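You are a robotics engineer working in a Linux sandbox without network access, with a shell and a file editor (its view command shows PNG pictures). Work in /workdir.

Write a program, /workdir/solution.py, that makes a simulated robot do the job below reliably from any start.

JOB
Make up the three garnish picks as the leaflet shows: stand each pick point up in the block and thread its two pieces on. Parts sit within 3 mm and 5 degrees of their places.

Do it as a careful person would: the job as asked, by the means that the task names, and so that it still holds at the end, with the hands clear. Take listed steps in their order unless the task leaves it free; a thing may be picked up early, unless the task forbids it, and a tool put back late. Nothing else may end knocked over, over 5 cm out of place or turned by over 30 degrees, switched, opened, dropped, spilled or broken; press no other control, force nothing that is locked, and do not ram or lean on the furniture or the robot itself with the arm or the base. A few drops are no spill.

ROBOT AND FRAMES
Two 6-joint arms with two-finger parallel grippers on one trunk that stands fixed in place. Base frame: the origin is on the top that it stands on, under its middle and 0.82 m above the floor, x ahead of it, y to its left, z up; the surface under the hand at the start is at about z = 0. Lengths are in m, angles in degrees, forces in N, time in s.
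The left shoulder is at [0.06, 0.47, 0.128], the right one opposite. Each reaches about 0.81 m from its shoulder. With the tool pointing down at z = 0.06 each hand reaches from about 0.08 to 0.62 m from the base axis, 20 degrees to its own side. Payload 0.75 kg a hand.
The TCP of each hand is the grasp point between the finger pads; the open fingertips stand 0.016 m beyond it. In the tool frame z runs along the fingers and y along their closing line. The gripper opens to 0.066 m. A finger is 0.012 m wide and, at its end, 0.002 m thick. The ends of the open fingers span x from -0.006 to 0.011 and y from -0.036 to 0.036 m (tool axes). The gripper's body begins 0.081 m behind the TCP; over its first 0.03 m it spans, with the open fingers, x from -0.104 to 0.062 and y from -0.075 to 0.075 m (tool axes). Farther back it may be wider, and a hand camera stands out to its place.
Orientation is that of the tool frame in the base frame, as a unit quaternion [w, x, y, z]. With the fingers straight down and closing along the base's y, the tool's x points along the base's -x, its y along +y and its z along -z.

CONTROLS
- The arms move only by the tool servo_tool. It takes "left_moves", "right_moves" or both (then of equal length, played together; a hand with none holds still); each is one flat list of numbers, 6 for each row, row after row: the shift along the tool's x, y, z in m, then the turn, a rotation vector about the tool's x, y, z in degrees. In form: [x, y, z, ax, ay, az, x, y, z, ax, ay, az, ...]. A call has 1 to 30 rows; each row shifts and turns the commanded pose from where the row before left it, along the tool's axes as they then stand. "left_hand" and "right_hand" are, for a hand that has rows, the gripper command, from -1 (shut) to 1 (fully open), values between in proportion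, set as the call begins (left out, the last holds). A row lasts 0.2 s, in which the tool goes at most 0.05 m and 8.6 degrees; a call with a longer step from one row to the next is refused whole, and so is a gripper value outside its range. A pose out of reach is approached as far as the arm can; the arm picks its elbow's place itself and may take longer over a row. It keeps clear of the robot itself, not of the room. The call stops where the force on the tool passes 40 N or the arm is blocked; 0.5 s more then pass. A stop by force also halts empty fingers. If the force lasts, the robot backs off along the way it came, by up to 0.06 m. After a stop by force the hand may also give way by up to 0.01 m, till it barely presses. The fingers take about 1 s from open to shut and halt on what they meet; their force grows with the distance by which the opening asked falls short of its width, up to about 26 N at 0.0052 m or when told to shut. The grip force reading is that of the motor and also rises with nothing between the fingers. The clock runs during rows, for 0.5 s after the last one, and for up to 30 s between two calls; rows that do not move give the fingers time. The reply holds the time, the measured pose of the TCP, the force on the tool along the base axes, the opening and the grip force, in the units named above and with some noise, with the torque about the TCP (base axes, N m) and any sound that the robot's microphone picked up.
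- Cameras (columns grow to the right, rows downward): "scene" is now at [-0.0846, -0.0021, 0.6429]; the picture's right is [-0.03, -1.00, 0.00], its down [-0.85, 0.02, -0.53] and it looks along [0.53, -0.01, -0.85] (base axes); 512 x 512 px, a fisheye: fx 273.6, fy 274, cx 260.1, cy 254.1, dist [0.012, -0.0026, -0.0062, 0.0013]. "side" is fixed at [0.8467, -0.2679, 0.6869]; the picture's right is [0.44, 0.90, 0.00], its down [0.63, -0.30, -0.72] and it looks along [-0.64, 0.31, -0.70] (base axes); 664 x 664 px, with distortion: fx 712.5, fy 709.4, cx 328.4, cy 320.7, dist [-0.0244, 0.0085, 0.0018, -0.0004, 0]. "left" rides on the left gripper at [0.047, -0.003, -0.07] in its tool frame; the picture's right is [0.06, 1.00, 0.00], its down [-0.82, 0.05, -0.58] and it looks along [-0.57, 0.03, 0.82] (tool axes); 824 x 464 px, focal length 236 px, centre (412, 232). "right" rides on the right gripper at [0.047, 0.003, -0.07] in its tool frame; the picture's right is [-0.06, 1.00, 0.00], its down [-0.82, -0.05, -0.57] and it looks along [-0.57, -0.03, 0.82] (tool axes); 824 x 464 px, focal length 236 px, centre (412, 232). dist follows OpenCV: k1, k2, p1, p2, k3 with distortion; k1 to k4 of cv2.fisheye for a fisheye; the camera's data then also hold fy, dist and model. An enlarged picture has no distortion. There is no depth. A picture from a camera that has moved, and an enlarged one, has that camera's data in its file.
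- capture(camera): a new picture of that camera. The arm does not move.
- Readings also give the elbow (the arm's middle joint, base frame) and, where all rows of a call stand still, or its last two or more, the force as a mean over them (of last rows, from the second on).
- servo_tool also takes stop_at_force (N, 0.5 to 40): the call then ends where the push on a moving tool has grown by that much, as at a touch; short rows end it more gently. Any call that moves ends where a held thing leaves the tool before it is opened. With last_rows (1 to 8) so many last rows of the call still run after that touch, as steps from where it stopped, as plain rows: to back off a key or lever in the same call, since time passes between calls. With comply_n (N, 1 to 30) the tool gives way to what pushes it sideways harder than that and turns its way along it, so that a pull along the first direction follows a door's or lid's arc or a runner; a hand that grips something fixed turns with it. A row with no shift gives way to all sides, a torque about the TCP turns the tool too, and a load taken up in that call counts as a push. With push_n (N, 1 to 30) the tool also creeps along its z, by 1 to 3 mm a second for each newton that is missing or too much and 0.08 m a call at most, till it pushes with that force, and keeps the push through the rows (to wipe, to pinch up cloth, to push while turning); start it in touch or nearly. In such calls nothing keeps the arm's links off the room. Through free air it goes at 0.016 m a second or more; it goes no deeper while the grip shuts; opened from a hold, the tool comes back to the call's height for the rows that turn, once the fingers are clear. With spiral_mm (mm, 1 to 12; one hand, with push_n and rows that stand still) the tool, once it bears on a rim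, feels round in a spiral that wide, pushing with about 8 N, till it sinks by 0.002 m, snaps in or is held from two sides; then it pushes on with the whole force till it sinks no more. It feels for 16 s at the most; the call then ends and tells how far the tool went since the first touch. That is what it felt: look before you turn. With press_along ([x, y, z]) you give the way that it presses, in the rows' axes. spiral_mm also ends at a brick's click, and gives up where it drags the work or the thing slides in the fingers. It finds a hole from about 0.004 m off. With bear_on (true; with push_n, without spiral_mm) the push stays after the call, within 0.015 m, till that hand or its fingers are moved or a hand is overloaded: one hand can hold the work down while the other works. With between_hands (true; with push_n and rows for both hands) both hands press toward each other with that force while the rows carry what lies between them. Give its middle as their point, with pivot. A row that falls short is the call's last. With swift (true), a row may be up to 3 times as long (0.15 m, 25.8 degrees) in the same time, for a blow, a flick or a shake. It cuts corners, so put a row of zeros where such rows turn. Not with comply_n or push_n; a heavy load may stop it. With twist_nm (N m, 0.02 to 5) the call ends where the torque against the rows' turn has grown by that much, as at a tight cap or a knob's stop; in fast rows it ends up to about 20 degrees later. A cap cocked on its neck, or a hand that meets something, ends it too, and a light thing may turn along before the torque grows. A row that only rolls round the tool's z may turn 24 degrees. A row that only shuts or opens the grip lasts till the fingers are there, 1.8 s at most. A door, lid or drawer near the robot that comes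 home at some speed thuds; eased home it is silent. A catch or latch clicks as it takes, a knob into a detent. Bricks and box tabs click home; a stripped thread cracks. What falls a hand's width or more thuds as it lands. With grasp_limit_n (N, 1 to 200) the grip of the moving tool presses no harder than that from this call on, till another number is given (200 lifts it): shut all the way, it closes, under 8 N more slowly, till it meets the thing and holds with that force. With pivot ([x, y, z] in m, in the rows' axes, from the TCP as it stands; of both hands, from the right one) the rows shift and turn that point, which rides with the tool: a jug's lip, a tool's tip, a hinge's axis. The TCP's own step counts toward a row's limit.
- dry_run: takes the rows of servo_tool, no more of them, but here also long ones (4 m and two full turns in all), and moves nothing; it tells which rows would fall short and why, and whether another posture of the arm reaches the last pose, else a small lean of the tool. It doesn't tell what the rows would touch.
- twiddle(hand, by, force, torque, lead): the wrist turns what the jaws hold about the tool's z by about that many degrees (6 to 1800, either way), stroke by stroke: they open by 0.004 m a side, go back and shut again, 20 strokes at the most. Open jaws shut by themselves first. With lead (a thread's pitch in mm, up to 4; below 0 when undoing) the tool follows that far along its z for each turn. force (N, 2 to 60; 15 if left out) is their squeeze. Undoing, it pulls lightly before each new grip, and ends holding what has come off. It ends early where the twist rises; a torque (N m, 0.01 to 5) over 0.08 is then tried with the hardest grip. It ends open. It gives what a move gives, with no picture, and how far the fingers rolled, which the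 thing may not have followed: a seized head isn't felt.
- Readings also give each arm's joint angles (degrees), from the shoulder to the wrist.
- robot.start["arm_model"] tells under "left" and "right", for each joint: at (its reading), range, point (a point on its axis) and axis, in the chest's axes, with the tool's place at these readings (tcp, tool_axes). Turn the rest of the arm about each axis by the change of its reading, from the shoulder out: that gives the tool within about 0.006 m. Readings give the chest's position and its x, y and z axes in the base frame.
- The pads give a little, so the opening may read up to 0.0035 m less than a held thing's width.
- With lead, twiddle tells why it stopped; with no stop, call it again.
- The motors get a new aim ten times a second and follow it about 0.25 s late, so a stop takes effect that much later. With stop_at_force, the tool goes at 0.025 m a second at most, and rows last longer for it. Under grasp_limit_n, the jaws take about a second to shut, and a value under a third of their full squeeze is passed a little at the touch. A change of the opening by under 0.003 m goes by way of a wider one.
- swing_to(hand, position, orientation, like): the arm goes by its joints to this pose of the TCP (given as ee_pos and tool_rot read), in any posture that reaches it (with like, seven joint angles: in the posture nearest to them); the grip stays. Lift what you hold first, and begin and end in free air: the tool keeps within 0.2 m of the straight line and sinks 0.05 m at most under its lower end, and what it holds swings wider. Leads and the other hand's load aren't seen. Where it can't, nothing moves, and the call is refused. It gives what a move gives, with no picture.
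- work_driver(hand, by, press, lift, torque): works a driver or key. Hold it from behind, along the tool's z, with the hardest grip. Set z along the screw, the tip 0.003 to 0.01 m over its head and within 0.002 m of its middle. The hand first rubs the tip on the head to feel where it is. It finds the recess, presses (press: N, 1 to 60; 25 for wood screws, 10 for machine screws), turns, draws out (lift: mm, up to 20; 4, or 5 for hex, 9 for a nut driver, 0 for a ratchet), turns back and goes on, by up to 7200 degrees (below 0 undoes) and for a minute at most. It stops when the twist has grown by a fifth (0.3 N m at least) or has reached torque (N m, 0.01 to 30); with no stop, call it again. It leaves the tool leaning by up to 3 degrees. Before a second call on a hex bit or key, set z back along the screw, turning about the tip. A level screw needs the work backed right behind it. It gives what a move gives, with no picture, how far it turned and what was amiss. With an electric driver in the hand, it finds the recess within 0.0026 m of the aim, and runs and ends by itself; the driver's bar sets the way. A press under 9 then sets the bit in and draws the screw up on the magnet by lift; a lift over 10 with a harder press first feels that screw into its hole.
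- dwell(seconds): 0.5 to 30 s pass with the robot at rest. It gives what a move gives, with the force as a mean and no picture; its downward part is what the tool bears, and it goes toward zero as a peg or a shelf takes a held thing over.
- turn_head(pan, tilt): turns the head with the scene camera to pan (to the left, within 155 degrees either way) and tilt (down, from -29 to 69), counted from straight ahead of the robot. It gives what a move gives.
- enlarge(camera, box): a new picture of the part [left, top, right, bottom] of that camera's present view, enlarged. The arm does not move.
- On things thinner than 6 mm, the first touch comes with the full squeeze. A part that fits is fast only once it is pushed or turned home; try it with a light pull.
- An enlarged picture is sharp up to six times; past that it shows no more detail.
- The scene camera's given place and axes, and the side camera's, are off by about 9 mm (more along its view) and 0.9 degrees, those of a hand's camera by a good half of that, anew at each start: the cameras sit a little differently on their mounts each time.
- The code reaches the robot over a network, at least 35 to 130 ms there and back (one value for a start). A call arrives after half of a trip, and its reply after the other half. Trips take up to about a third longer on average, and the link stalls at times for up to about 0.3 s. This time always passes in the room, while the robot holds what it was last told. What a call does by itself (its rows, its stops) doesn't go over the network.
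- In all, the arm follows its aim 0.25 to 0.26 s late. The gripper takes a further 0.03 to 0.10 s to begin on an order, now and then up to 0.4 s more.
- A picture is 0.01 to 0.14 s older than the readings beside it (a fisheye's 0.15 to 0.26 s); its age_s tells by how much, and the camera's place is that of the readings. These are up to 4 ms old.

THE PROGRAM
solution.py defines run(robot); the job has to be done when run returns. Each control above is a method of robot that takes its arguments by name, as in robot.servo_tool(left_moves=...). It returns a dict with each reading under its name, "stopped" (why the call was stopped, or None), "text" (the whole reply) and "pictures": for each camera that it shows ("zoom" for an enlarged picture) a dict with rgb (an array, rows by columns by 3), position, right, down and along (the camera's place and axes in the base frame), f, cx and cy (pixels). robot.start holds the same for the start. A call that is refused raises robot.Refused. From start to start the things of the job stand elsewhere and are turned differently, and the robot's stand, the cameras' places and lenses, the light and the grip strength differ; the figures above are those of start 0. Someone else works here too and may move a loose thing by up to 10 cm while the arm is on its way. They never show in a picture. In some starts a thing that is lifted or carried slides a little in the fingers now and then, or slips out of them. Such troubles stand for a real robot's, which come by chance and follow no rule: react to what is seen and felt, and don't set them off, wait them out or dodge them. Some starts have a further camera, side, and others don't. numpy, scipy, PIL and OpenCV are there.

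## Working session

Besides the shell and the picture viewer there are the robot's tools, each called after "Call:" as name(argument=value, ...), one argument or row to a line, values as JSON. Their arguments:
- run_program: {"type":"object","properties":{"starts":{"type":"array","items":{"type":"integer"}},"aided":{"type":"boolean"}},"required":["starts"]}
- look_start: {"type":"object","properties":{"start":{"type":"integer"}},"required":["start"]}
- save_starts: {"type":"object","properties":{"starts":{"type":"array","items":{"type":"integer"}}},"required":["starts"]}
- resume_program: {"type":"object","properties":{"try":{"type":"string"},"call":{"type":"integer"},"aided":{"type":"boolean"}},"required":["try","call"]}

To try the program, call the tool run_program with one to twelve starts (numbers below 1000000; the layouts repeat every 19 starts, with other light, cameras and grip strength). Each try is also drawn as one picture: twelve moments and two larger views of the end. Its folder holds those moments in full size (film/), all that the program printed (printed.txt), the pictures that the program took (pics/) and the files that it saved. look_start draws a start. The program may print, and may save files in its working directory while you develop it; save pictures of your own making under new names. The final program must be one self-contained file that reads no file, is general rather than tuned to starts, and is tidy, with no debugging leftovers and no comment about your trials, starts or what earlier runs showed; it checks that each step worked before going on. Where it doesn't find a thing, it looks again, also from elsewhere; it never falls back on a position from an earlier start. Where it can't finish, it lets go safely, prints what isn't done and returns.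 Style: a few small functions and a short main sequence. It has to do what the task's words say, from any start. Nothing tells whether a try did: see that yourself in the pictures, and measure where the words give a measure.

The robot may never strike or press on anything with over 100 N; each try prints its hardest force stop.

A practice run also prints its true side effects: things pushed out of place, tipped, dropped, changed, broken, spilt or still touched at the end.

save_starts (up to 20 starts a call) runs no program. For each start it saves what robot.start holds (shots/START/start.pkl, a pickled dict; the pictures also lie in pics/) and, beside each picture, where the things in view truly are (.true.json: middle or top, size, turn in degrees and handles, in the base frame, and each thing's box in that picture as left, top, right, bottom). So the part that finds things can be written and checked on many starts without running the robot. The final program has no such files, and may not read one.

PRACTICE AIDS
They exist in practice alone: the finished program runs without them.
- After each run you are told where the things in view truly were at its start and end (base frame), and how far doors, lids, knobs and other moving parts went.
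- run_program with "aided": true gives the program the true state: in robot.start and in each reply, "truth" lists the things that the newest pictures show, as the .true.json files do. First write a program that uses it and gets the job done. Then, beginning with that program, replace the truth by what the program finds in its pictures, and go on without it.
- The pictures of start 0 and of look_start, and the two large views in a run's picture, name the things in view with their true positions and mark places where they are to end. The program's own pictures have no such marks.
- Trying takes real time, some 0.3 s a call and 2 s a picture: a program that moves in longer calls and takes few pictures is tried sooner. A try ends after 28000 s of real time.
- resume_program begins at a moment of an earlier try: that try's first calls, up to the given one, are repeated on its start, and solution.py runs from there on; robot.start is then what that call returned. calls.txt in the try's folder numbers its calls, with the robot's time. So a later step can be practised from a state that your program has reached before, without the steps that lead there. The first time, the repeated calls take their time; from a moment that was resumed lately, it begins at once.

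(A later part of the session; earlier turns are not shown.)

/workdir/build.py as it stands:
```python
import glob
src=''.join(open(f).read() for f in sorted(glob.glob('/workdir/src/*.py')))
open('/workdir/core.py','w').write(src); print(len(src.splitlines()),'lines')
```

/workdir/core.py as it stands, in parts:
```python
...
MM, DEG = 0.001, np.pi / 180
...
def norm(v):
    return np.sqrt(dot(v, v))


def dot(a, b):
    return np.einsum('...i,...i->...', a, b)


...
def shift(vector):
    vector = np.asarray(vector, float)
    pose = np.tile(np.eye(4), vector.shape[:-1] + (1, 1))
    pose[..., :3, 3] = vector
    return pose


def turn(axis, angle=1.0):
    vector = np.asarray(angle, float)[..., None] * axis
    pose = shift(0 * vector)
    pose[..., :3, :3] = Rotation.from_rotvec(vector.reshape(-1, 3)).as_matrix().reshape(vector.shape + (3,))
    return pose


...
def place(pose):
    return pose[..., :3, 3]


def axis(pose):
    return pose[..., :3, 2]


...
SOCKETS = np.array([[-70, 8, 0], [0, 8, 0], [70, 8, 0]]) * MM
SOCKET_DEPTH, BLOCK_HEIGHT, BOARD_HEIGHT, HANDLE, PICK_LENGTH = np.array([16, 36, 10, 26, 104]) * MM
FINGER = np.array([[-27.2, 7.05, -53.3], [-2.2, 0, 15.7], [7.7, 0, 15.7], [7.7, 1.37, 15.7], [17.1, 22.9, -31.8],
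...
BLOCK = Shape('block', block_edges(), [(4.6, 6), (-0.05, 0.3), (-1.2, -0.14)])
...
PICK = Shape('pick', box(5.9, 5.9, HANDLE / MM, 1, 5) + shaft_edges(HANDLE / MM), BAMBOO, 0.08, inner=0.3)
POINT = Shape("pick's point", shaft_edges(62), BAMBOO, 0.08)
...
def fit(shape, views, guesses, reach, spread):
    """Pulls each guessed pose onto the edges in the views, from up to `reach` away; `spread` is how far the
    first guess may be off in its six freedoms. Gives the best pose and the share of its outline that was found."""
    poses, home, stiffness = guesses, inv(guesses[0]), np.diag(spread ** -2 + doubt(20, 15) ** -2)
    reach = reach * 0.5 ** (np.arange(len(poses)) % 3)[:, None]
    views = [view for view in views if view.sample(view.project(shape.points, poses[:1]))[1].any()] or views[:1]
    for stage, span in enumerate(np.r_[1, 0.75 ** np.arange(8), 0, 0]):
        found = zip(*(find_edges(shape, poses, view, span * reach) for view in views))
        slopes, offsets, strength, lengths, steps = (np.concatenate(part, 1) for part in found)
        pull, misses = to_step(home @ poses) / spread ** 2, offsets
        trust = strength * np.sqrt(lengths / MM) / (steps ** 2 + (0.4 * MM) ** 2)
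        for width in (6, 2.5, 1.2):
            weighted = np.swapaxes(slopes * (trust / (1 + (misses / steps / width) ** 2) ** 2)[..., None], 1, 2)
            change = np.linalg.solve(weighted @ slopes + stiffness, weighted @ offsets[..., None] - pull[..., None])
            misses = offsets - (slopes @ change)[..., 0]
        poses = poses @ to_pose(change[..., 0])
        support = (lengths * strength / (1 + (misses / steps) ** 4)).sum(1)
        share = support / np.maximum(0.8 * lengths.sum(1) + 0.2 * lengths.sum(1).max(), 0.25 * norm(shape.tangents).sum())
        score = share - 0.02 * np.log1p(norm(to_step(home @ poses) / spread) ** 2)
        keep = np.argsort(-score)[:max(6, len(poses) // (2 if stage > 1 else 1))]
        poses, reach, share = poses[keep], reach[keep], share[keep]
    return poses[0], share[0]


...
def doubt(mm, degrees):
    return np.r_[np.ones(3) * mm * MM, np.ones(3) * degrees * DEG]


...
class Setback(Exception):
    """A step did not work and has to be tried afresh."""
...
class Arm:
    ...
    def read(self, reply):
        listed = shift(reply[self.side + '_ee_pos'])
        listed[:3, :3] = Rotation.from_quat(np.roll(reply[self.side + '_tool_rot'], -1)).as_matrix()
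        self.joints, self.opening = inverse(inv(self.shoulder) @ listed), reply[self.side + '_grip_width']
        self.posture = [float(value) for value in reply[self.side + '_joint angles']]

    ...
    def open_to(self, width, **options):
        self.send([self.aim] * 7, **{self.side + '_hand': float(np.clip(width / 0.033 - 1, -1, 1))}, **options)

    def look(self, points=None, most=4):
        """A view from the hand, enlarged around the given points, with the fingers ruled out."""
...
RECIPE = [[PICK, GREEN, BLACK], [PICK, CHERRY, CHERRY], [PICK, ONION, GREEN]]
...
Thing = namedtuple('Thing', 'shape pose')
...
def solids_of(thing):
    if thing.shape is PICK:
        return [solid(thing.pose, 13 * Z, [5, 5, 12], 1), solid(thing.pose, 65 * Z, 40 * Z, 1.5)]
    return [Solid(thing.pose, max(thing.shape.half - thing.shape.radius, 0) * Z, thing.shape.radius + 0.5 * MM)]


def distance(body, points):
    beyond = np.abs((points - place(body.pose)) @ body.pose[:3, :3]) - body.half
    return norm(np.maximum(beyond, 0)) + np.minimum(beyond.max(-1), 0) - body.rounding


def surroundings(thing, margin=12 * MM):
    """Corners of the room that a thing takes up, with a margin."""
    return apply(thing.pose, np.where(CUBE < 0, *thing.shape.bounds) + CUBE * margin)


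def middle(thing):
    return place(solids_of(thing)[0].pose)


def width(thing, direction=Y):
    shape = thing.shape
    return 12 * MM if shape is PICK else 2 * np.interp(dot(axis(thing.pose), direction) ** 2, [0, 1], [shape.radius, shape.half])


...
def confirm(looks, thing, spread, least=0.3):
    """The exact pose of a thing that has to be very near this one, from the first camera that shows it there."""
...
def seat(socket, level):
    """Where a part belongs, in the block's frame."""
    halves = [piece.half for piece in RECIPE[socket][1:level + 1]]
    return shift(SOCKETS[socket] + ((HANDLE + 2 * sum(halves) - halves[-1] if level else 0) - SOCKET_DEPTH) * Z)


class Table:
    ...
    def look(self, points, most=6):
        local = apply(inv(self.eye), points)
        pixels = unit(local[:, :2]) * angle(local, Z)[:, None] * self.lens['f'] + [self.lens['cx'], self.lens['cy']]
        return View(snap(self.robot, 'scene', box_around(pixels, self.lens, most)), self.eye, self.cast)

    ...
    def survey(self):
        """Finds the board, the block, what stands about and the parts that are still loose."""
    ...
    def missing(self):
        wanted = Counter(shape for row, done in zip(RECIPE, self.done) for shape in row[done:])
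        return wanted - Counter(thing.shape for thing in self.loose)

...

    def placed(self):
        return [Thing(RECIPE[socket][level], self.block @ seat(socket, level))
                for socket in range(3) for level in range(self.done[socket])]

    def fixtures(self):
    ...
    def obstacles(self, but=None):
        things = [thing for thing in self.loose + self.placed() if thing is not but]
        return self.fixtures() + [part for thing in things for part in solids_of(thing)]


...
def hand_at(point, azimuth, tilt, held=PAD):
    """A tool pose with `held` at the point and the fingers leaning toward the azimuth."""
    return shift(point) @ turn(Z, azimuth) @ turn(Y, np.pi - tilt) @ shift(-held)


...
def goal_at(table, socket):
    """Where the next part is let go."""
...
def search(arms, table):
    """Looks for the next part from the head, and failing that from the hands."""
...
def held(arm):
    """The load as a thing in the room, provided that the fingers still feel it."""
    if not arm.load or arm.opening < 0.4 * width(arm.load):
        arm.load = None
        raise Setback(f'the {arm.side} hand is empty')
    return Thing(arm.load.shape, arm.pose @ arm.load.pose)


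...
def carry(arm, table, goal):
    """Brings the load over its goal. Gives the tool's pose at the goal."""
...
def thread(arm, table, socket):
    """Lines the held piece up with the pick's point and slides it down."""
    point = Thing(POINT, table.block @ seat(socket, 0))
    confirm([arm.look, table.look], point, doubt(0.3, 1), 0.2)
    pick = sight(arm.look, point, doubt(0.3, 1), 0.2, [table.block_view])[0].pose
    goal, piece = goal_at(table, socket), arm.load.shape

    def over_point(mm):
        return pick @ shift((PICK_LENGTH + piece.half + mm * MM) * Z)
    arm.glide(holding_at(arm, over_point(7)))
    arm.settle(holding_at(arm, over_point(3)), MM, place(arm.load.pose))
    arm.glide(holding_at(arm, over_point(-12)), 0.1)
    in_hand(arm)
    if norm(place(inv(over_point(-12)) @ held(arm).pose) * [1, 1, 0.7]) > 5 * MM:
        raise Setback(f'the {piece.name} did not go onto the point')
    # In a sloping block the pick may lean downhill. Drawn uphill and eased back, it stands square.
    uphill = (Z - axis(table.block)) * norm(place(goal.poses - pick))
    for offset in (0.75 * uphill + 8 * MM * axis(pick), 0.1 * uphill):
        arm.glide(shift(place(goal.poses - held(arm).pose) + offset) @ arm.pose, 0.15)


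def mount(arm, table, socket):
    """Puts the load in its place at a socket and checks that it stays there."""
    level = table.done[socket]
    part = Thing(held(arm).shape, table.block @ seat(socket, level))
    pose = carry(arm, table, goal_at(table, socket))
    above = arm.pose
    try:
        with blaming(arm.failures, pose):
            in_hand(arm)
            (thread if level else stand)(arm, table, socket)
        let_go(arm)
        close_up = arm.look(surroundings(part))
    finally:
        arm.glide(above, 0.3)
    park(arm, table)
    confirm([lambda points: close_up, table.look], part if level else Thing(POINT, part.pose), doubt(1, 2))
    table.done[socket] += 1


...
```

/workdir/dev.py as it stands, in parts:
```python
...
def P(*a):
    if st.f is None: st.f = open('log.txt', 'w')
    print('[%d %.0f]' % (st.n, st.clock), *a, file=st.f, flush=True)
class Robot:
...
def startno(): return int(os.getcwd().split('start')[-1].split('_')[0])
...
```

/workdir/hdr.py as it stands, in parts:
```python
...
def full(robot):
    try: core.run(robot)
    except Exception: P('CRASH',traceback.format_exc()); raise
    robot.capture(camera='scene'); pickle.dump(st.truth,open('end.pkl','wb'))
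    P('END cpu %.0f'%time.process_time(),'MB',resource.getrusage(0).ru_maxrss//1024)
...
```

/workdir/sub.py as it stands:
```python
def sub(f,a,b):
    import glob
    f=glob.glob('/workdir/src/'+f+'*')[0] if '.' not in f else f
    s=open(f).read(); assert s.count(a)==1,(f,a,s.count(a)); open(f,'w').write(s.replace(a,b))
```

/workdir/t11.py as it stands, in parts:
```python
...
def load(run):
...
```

```bash
cd /workdir; grep EXP runs/029_start138/log.txt | cut -d' ' -f4-
```

```text
before 8/152,153,142
threaded 7/154,154,152
open 9/152,153,152
later 9/152,153,152
0.75 0.1 12 drawn 3/156,156,156 back 7/153,154,151 open 8/152,152,149 later 8/152,152,149
0.75 0.35 12 drawn 3/157,156,156 back 5/155,154,154 open 10/151,152,149 later 10/151,152,149
0.75 0.75 12 drawn 2/158,157,157 back 3/158,157,157 open 8/152,152,151 later 8/152,152,151
0.75 0.35 3 drawn 3/158,157,158 back 5/155,155,155 open 8/152,152,152 later 8/152,152,152
0.75 0.1 3 drawn 1/158,157,158 back 5/154,154,154 open 10/151,152,150 later 10/151,152,150
1 0.3 3 drawn 1/159,158,160 back 4/156,155,156 open 8/152,152,151 later 8/152,152,151
1 0.3 12 drawn 0/160,158,160 back 5/155,154,154 open 9/151,152,150 later 9/151,152,150
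0.75 0.1 12 drawn 3/157,156,156 back 8/152,152,150 open 8/152,152,149 later 8/152,152,149
0.75 0.35 12 drawn 4/157,156,156 back 7/154,153,152 open 9/152,152,151 later 9/152,152,151
0.75 0.75 12 drawn 3/157,156,156 back 4/157,156,156 open 8/152,152,151 later 8/152,152,151
0.75 0.35 3 drawn 1/158,157,158 back 5/155,155,155 open 5/155,155,155 later 5/155,155,155
0.75 0.1 3 drawn 1/159,157,159 back 5/155,155,154 open 5/155,155,154 later 5/155,155,154
1 0.3 3 drawn 1/159,157,159 back 2/157,156,158 open 5/155,155,155 later 5/155,155,155
1 0.3 12 drawn 1/159,158,159 back 3/157,156,156 open 5/155,154,153 later 5/155,154,153
0.75 0.1 12 drawn 1/159,157,159 back 5/155,154,153 open 5/155,154,153 later 5/155,154,153
0.75 0.35 12 drawn 1/159,157,159 back 4/156,155,156 open 5/155,155,154 later 5/155,155,154
0.75 0.75 12 drawn 1/159,157,159 back 1/159,157,159 open 5/155,154,154 later 5/155,154,154
0.75 0.35 3 drawn 1/159,157,159 back 2/157,156,158 open 5/155,155,155 later 5/155,155,155
0.75 0.1 3 drawn 1/159,157,159 back 5/155,155,155 open 5/155,154,155 later 5/155,154,155
1 0.3 3 drawn 1/159,157,159 back 2/158,156,158 open 5/155,154,155 later 5/155,154,155
1 0.3 12 drawn 2/159,157,159 back 3/156,156,156 open 8/153,153,151 later 8/153,153,151
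```

```bash
cd /workdir && cat > cf.py <<'E'
import sys,glob,re,numpy as np
for f in sorted(sum([glob.glob(f'runs/{p}*/log.txt') for p in sys.argv[1:]],[])):
    o=[]; k=None
    for l in open(f):
        m=re.search(r'NEXT (\d)',l)
        if m: k=m.group(1)
        m=re.search(r'sight<confirm (green|black|cherry|onion)\D* (\d\.\d\d) \[(.*)\]',l)
        if m: v=np.array(m.group(3).split(),float); o.append((k,len(o),'%s%.1f,%.1f/%s'%(m.group(1)[0],np.hypot(*v[:2]),v[2],m.group(2)[2:])))
    print(f.split('/')[1][9:],*[x[2] for x in sorted(o)])
E
python cf.py 026 028
```

```text
100 g1.7,0.6/53 b1.0,0.6/61 c3.1,0.4/53 c4.0,0.4/51 o1.5,1.3/62 g1.6,0.6/61
103 g1.5,-0.2/57 b1.5,-0.4/56 c1.0,0.7/60 c1.5,0.6/52 o0.7,0.5/59 g0.5,-0.0/63
105 g0.9,-0.2/57 b1.0,0.0/55 c0.2,0.2/51 c0.5,0.3/56 o1.0,0.4/54 g1.0,0.1/58
110 g1.8,1.0/66 b1.3,0.2/57 c1.3,1.1/39 c0.8,0.8/51 o0.6,1.1/50 g0.4,1.6/57
115 g0.8,-0.3/53 b1.9,0.7/38 c1.8,0.6/50 c1.5,0.7/39 o1.7,0.6/60 g1.5,1.0/49
119 g1.7,2.2/38 b1.3,0.7/51 c3.2,0.9/45 c2.0,1.1/43 o1.7,1.3/52 g1.0,0.6/59
61 g1.7,0.9/57 b1.2,0.8/55 c0.6,0.7/59 c0.9,1.0/54 o1.1,0.9/54 g0.4,0.7/78
62 g2.7,1.1/52 b1.2,0.7/47 c2.1,0.8/52 c1.4,1.0/49 o1.6,1.6/50 g1.6,0.8/46
65 g0.8,-0.3/56 b1.4,-0.5/53 c0.3,0.3/44 c0.3,-0.3/49 o1.3,0.6/58 g0.5,-0.2/55
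77 g2.3,0.2/61 b1.8,0.2/32 c1.7,0.4/50 c1.1,0.4/44 o2.1,0.1/61 g1.4,0.2/53
81 g2.9,1.0/56 b1.0,0.6/51 c1.6,1.0/52 c1.4,0.7/60 o2.0,1.4/54 g1.1,0.7/59
96 g2.6,0.5/46 b1.1,-0.0/48 c2.6,-0.1/54 c0.4,0.0/45 o1.5,0.1/66 g1.4,0.1/58
101 g0.8,0.0/61 b0.6,0.1/60 c1.0,0.7/53 c0.3,0.8/68 o0.8,1.0/56 g0.8,0.5/66
102 g1.6,0.1/58 b1.5,0.4/62 c0.1,0.1/44 c1.0,-0.1/47 o0.6,0.9/54 g0.6,0.2/57
104 g1.3,-0.2/58 b0.9,0.0/55 c1.3,0.1/50 c1.3,0.1/42 o0.5,0.4/67 g1.2,0.8/60
106 g1.8,-0.2/59 b1.2,-0.2/46 c1.5,0.4/51 c1.1,-0.1/48 o1.6,0.4/62 g0.2,0.6/75
108 g0.1,0.1/74 b1.7,-0.1/40 c1.2,0.8/56 c0.5,0.3/47 o1.2,0.9/48 g0.6,0.5/56
109 g0.8,-0.6/60 b0.7,-0.6/58 c1.8,-0.1/52 c0.8,0.3/56 o1.2,0.5/49 g0.3,0.1/59
111 g0.3,0.6/73 b0.5,1.1/51 c0.4,0.4/58 c1.3,1.2/59 o0.5,1.0/62 g0.4,1.0/58
138 g1.7,0.4/60 b2.6,1.1/45 c1.2,0.8/57 c1.9,0.7/51 o0.5,1.0/55 g1.1,0.6/57
153 g2.0,-0.1/64 b1.2,-0.1/55 c1.2,0.1/53 c0.8,0.5/45 o1.0,0.2/66 g0.4,0.5/58
157 g2.0,0.8/66 b0.9,0.3/49 c1.1,0.9/54 c1.5,0.3/48 o1.9,1.1/56 g2.0,0.7/53
172 g1.3,-0.4/62 b0.9,-0.1/55 c1.4,0.0/51 c1.3,0.1/54 o1.0,0.2/63 g0.3,0.4/59
176 g2.6,0.7/50 b2.8,0.3/42 c2.9,0.7/46 c2.3,0.4/43 o1.9,0.8/51 g0.5,0.3/62
```

```bash
cd /workdir && export OPENBLAS_NUM_THREADS=1; (timeout 280 python offl.py 0 1 2 3 4 5 6 7 8 9 > o1.txt &  timeout 280 python offl.py 10 11 12 13 14 15 16 17 18 > o2.txt; wait); cat o1.txt o2.txt | grep -v '^  ' > a12.txt
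python - <<'E'
from sub import sub
sub('i_',"[2, 3] + 12 * MM","[2, 3] + 4 * MM")
E
python build.py; (timeout 280 python offl.py 0 1 2 3 4 5 6 7 8 9 > o1.txt &  timeout 280 python offl.py 10 11 12 13 14 15 16 17 18 > o2.txt; wait); cat o1.txt o2.txt | grep -v '^  ' > a4.txt; python - <<'E'
import re
for a,b in zip(open('a12.txt'),open('a4.txt')):
    f=lambda l:[float(x) for x in re.findall(r'[lr](\d+\.\d+)',l)][3:]
    print(a.split()[0],round(sum(f(a)),2),round(sum(f(b)),2),max(f(a)+[0]),max(f(b)+[0]))
E
```

```text
1152 lines
0 0.8 0.8 0.46 0.46
1 0.51 0.54 0.39 0.42
2 0.31 0.31 0.11 0.11
3 0.48 0.48 0.26 0.26
4 1.29 1.31 0.43 0.45
5 0.47 0.48 0.16 0.16
6 0.89 0.89 0.4 0.4
7 0.28 0.28 0.09 0.09
8 0.46 0.46 0.16 0.16
9 1.55 1.55 0.92 0.92
10 0.42 0.43 0.13 0.13
11 0.98 1.0 0.51 0.51
12 0.39 0.39 0.15 0.15
13 0.43 0.46 0.1 0.1
14 0.88 0.88 0.58 0.58
15 0.7 0.7 0.42 0.42
16 0.49 0.49 0.17 0.17
17 1.34 1.34 0.74 0.74
18 0.74 0.75 0.44 0.44
```

```bash
cd /workdir && python - <<'E'
from sub import sub
sub('j_','''    for offset in (0.75 * uphill + 8 * MM * axis(pick), 0.1 * uphill):''','''    for offset in (0.75 * uphill + 6 * MM * axis(pick), 0.2 * uphill):''')
sub('j_','''    level = table.done[socket]
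    part = Thing(held(arm).shape, table.block @ seat(socket, level))
    pose = carry(arm, table, goal_at(table, socket))
''','''    level = table.done[socket]
    pose = carry(arm, table, goal_at(table, socket))
''')
sub('j_','''        close_up = arm.look(surroundings(part))
''','''        close_up = arm.look(surroundings(table.part_at(socket, level)))
''')
sub('j_','''    confirm([lambda points: close_up, table.look], part if level else Thing(POINT, part.pose), doubt(1, 2))
    table.done[socket] += 1
''','''    try:
        table.tick_off(socket, lambda points: close_up)
    except Setback:
        table.survey()
        table.tick_off(socket, table.look)
''')
sub('h_','''    def placed(self):
        return [Thing(RECIPE[socket][level], self.block @ seat(socket, level))
                for socket in range(3) for level in range(self.done[socket])]
''','''    def part_at(self, socket, level):
        return Thing(RECIPE[socket][level], self.block @ seat(socket, level))

    def placed(self):
        return [self.part_at(socket, level) for socket in range(3) for level in range(self.done[socket])]

    def tick_off(self, socket, look):
        """Counts a socket's next part as done, provided that it is seen in its place."""
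        shape, pose = self.part_at(socket, self.done[socket])
        confirm([look], Thing(POINT if shape is PICK else shape, pose), doubt(1, 2))
        self.done[socket] += 1
''')
E
python build.py; python - <<'E'
import glob,cv2,numpy as np,json,pickle
ims=[]
for s in range(19):
    best=None
    for f in glob.glob(f'shots/{s}/pics/*.true.json'):
        j=json.load(open(f)); j=j if isinstance(j,list) else j.get('things',j)
        for x in j:
            if 'leaflet' in x['name']: print(s,f.split('/')[-1][4:9],x.get('box'),end='; ')
    print()
E
```

```text
1162 lines
0 side. [156, 489, 676, 667]; 0 scene [214, 94, 351, 199]; 0 right [273, 254, 551, 464]; 0 left. [151, 265, 393, 464]; 
1 side. [13, 72, 272, 368]; 1 scene [273, 53, 424, 166]; 1 right [365, 201, 790, 464]; 1 left. [37, 186, 406, 464]; 
2 side. [342, 79, 609, 354]; 2 scene [254, 38, 415, 188]; 2 right [361, 213, 641, 464]; 2 left. [159, 214, 456, 464]; 
3 side. [-20, 25, 291, 393]; 3 scene [221, 182, 361, 301]; 3 right [360, 176, 715, 464]; 3 left. [114, 186, 423, 464]; 

5 side. [-19, 490, 407, 667]; 5 scene [147, 141, 290, 243]; 5 right [268, 241, 594, 464]; 5 left. [62, 228, 383, 464]; 
6 side. [-20, 16, 338, 374]; 6 scene [79, 54, 248, 201]; 6 right [329, 234, 708, 464]; 6 left. [133, 228, 461, 464]; 
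7 side. [378, 49, 675, 353]; 7 scene [96, 40, 256, 173]; 7 right [467, 255, 819, 464]; 7 left. [259, 255, 552, 464]; 

9 side. [11, 97, 297, 375]; 9 scene [21, 40, 193, 208]; 9 right [358, 242, 636, 455]; 9 left. [0, 183, 111, 239]; 
10 side. [348, 28, 597, 313]; 10 scene [168, 149, 305, 266]; 10 right [444, 226, 749, 464]; 10 left. [199, 211, 545, 464]; 
11 side. [451, 74, 676, 403]; 11 scene [289, 98, 448, 228]; 11 right [287, 264, 627, 464]; 11 left. [96, 244, 412, 464]; 
12 side. [368, 102, 666, 376]; 12 scene [242, 56, 405, 183]; 12 right [341, 221, 644, 460]; 12 left. [133, 249, 476, 464]; 
13 side. [-19, 581, 643, 667]; 13 scene [188, 131, 333, 230]; 13 right [269, 223, 621, 464]; 13 left. [97, 224, 407, 464]; 
14 side. [-20, 202, 101, 566]; 14 scene [115, 78, 277, 203]; 14 right [387, 219, 674, 419]; 14 left. [77, 321, 157, 360]; 
15 side. [265, 72, 593, 405]; 15 scene [84, 63, 252, 181]; 15 right [444, 187, 733, 464]; 15 left. [194, 164, 586, 464]; 

17 side. [433, 90, 675, 416]; 17 scene [227, 80, 382, 194]; 17 right [365, 194, 673, 464]; 17 left. [0, 194, 389, 464]; 
18 side. [272, 449, 676, 668]; 18 scene [23, 110, 185, 287]; 18 right [487, 194, 824, 464]; 18 left. [274, 196, 692, 464]; 
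```

```bash
cd /workdir && python - <<'E'
import glob,cv2,numpy as np,json,pickle,os
ims=[];seen=set()
for r in sorted(glob.glob('runs/02[23568]_*'),reverse=True):
    s=int(r.split('start')[-1]); l=s%19
    if l in seen: continue
    for n in range(1,16):
        f=f'{r}/my/{n}.png'
        if os.path.exists(f):
            im=cv2.imread(f)
            if im.shape[:2]==(512,512):
                c=cv2.resize(im[70:220,100:330],None,fx=1.7,fy=1.7,interpolation=cv2.INTER_CUBIC); cv2.putText(c,'%d/%d'%(l,s),(3,15),0,.5,(0,0,255),2); ims.append((l,c)); seen.add(l); break
ims=[c for l,c in sorted(ims,key=lambda x:x[0])]
while len(ims)%4: ims.append(ims[0]*0)
cv2.imwrite('v/m.png',np.vstack([np.hstack(ims[i:i+4]) for i in range(0,len(ims),4)])); print(sorted(seen))
E
```

```text
[0, 1, 2, 3, 4, 5, 6, 7, 8, 9, 10, 11, 12, 13, 14, 15, 16, 17, 18]
```

View /workdir/v/m.png

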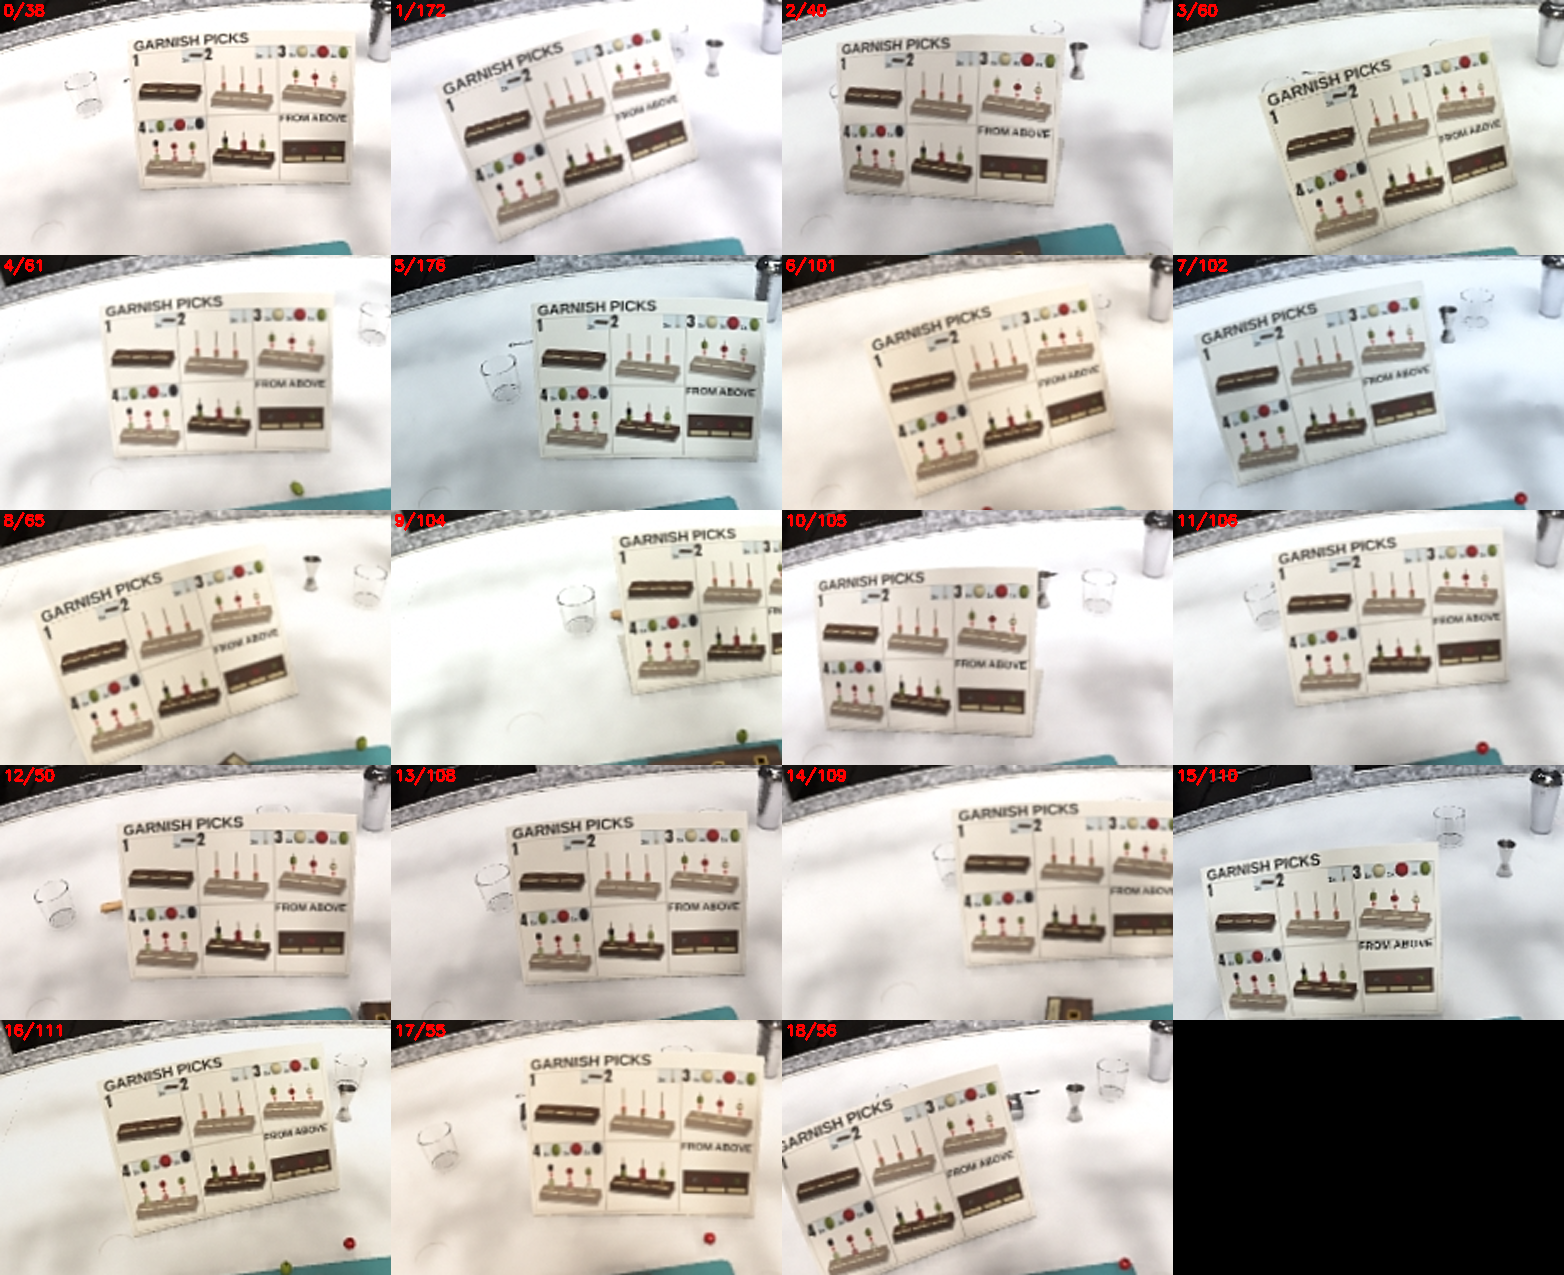

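```bash
cd /workdir && awk 'length>120 {print FILENAME": "FNR": "$0}' src/*.py; python - <<'E'
import ast,re
s=open('core.py').read(); t=ast.parse(s)
names=[n.name for n in ast.walk(t) if isinstance(n,(ast.FunctionDef,ast.ClassDef))]+[a.asname or a.name for n in ast.walk(t) if isinstance(n,(ast.Import,ast.ImportFrom)) for a in n.names]+[x.id for n in t.body if isinstance(n,ast.Assign) for x in ast.walk(n.targets[0]) if isinstance(x,ast.Name)]
print([n for n in names if len(re.findall(r'\b'+n+r'\b',s))<2])
print(sorted([(n.end_lineno-n.lineno+1,n.name) for n in ast.walk(t) if isinstance(n,ast.FunctionDef)])[::-1][:12])
E
```

```text
src/e_fit.py: 72:         share = support / np.maximum(0.8 * lengths.sum(1) + 0.2 * lengths.sum(1).max(), 0.25 * norm(shape.tangents).sum())
src/h_table.py: 39:     return 12 * MM if shape is PICK else 2 * np.interp(dot(axis(thing.pose), direction) ** 2, [0, 1], [shape.radius, shape.half])
src/h_table.py: 117:         self.block_view = self.look(np.vstack([surroundings(thing) for thing in [Thing(BLOCK, self.block)] + self.placed()]))
src/h_table.py: 144:         return thing.shape in self.missing() and min(distance(body, middle(thing)) for body in self.obstacles()) > 2 * MM
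src/i_plan.py: 10:                       + [[x, y, z, r] for x, z, r in ((-92, -108, 15), (-98, -125, 18), (-65, -125, 22)) for y in (-16, 16)]
src/i_plan.py: 147:     azimuth, tilt, lean, away = np.array(list(product(range(0, 360, 20), (-30, 0, 20, 40), (-25, 0, 25), (0.11, 0.19)))).T
src/i_plan.py: 148:     poses = hand_at(point, azimuth * DEG, tilt * DEG, 0 * Z) @ turn(X, lean * DEG) @ shift(-0.01 * X - away[:, None] * Z)
src/j_skill.py: 84:     cost = awkwardness(arm, grasp[None], HOVER, width(load) + GAPE, obstacles) + best_goal(arm, load, move.goal, obstacles)[0]
['run', 'BLOCK_HEIGHT']
[(25, 'fetch'), (22, 'spot'), (22, 'fit'), (22, 'find_edges'), (20, 'learn_arm'), (19, 'thread'), (19, 'mount'), (18, 'run'), (15, 'advance'), (14, 'next_move'), (14, 'follow'), (13, 'survey')]
```

```bash
cd /workdir && python - <<'E'
from sub import sub
sub('e_','''        support = (lengths * strength / (1 + (misses / steps) ** 4)).sum(1)
        share = support / np.maximum(0.8 * lengths.sum(1) + 0.2 * lengths.sum(1).max(), 0.25 * norm(shape.tangents).sum())
''','''        support, in_sight = (lengths * strength / (1 + (misses / steps) ** 4)).sum(1), lengths.sum(1)
        share = support / np.maximum(0.8 * in_sight + 0.2 * in_sight.max(), 0.25 * norm(shape.tangents).sum())
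''')
sub('h_','''    shape = thing.shape
    return 12 * MM if shape is PICK else 2 * np.interp(dot(axis(thing.pose), direction) ** 2, [0, 1], [shape.radius, shape.half])
''','''    if thing.shape is PICK:
        return 12 * MM
    return 2 * np.interp(dot(axis(thing.pose), direction) ** 2, [0, 1], [thing.shape.radius, thing.shape.half])
''')
sub('h_','''        self.block_view = self.look(np.vstack([surroundings(thing) for thing in [Thing(BLOCK, self.block)] + self.placed()]))
''','''        assembly = [Thing(BLOCK, self.block)] + self.placed()
        self.block_view = self.look(np.vstack([surroundings(thing) for thing in assembly]))
''')
sub('h_','''        return thing.shape in self.missing() and min(distance(body, middle(thing)) for body in self.obstacles()) > 2 * MM
''','''        gaps = (distance(body, middle(thing)) for body in self.obstacles())
        return thing.shape in self.missing() and min(gaps) > 2 * MM
''')
sub('i_','''                      + [[x, y, z, r] for x, z, r in ((-92, -108, 15), (-98, -125, 18), (-65, -125, 22)) for y in (-16, 16)]
''','''                      + [[x, y, z, r] for x, z, r in ((-92, -108, 15), (-98, -125, 18), (-65, -125, 22))
                         for y in (-16, 16)]
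''')
sub('i_','''    azimuth, tilt, lean, away = np.array(list(product(range(0, 360, 20), (-30, 0, 20, 40), (-25, 0, 25), (0.11, 0.19)))).T
    poses = hand_at(point, azimuth * DEG, tilt * DEG, 0 * Z) @ turn(X, lean * DEG) @ shift(-0.01 * X - away[:, None] * Z)
''','''    choices = product(range(0, 360, 20), (-30, 0, 20, 40), (-25, 0, 25), (110, 190))
    azimuth, tilt, lean, away = (np.array(list(choices)) * [DEG, DEG, DEG, MM]).T
    poses = hand_at(point, azimuth, tilt, 0 * Z) @ turn(X, lean) @ shift(-0.01 * X - away[:, None] * Z)
''')
sub('d_','''SOCKET_DEPTH, BLOCK_HEIGHT, BOARD_HEIGHT, HANDLE, PICK_LENGTH = np.array([16, 36, 10, 26, 104]) * MM''','''SOCKET_DEPTH, BOARD_HEIGHT, HANDLE, PICK_LENGTH = np.array([16, 10, 26, 104]) * MM''')
E
python build.py; cat > drop.py <<'E'
rng=np.random.default_rng(dev.startno()); _carry=core.carry; dropped=set()
chosen=set(rng.choice(3,2,replace=False))|{3+rng.integers(6)}
def carry(a,t,g):
    n=sum(t.done)
    if n in chosen and n not in dropped:
        dropped.add(n); f=a.follow; u=rng.uniform(.2,1)
        def follow(path,*k):
            del a.follow; f(path[:int(u*len(path))],*k); P('DROP',a.load.shape.name,place(a.pose)); a.load=None; a.open_to(.035); a.open_to(0)
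            a.robot.capture(camera='scene'); raise Setback('the test drop %d'%n)
        a.follow=follow
    try: return _carry(a,t,g)
    finally: a.__dict__.pop('follow',None)
core.carry=carry
def run(robot): full(dev.Robot(robot))
E
cat hdr.py drop.py > solution.py; grep -h "STOPPED" runs/02[2-8]*/log.txt | grep -v "row 2 " | cut -c1-120
```

```text
1167 lines
[348 739] STOPPED servo_tool stopped in row 11 (left hand): the held thing left the tool; the commanded pose is now the 
[276 578] STOPPED servo_tool stopped in row 14 (right hand): the held thing left the tool; the commanded pose is now the
[386 839] STOPPED servo_tool stopped in row 12 (right hand): the held thing left the tool; the commanded pose is now the
[349 738] STOPPED servo_tool stopped in row 9 (right hand): the held thing left the tool; the commanded pose is now the 
```

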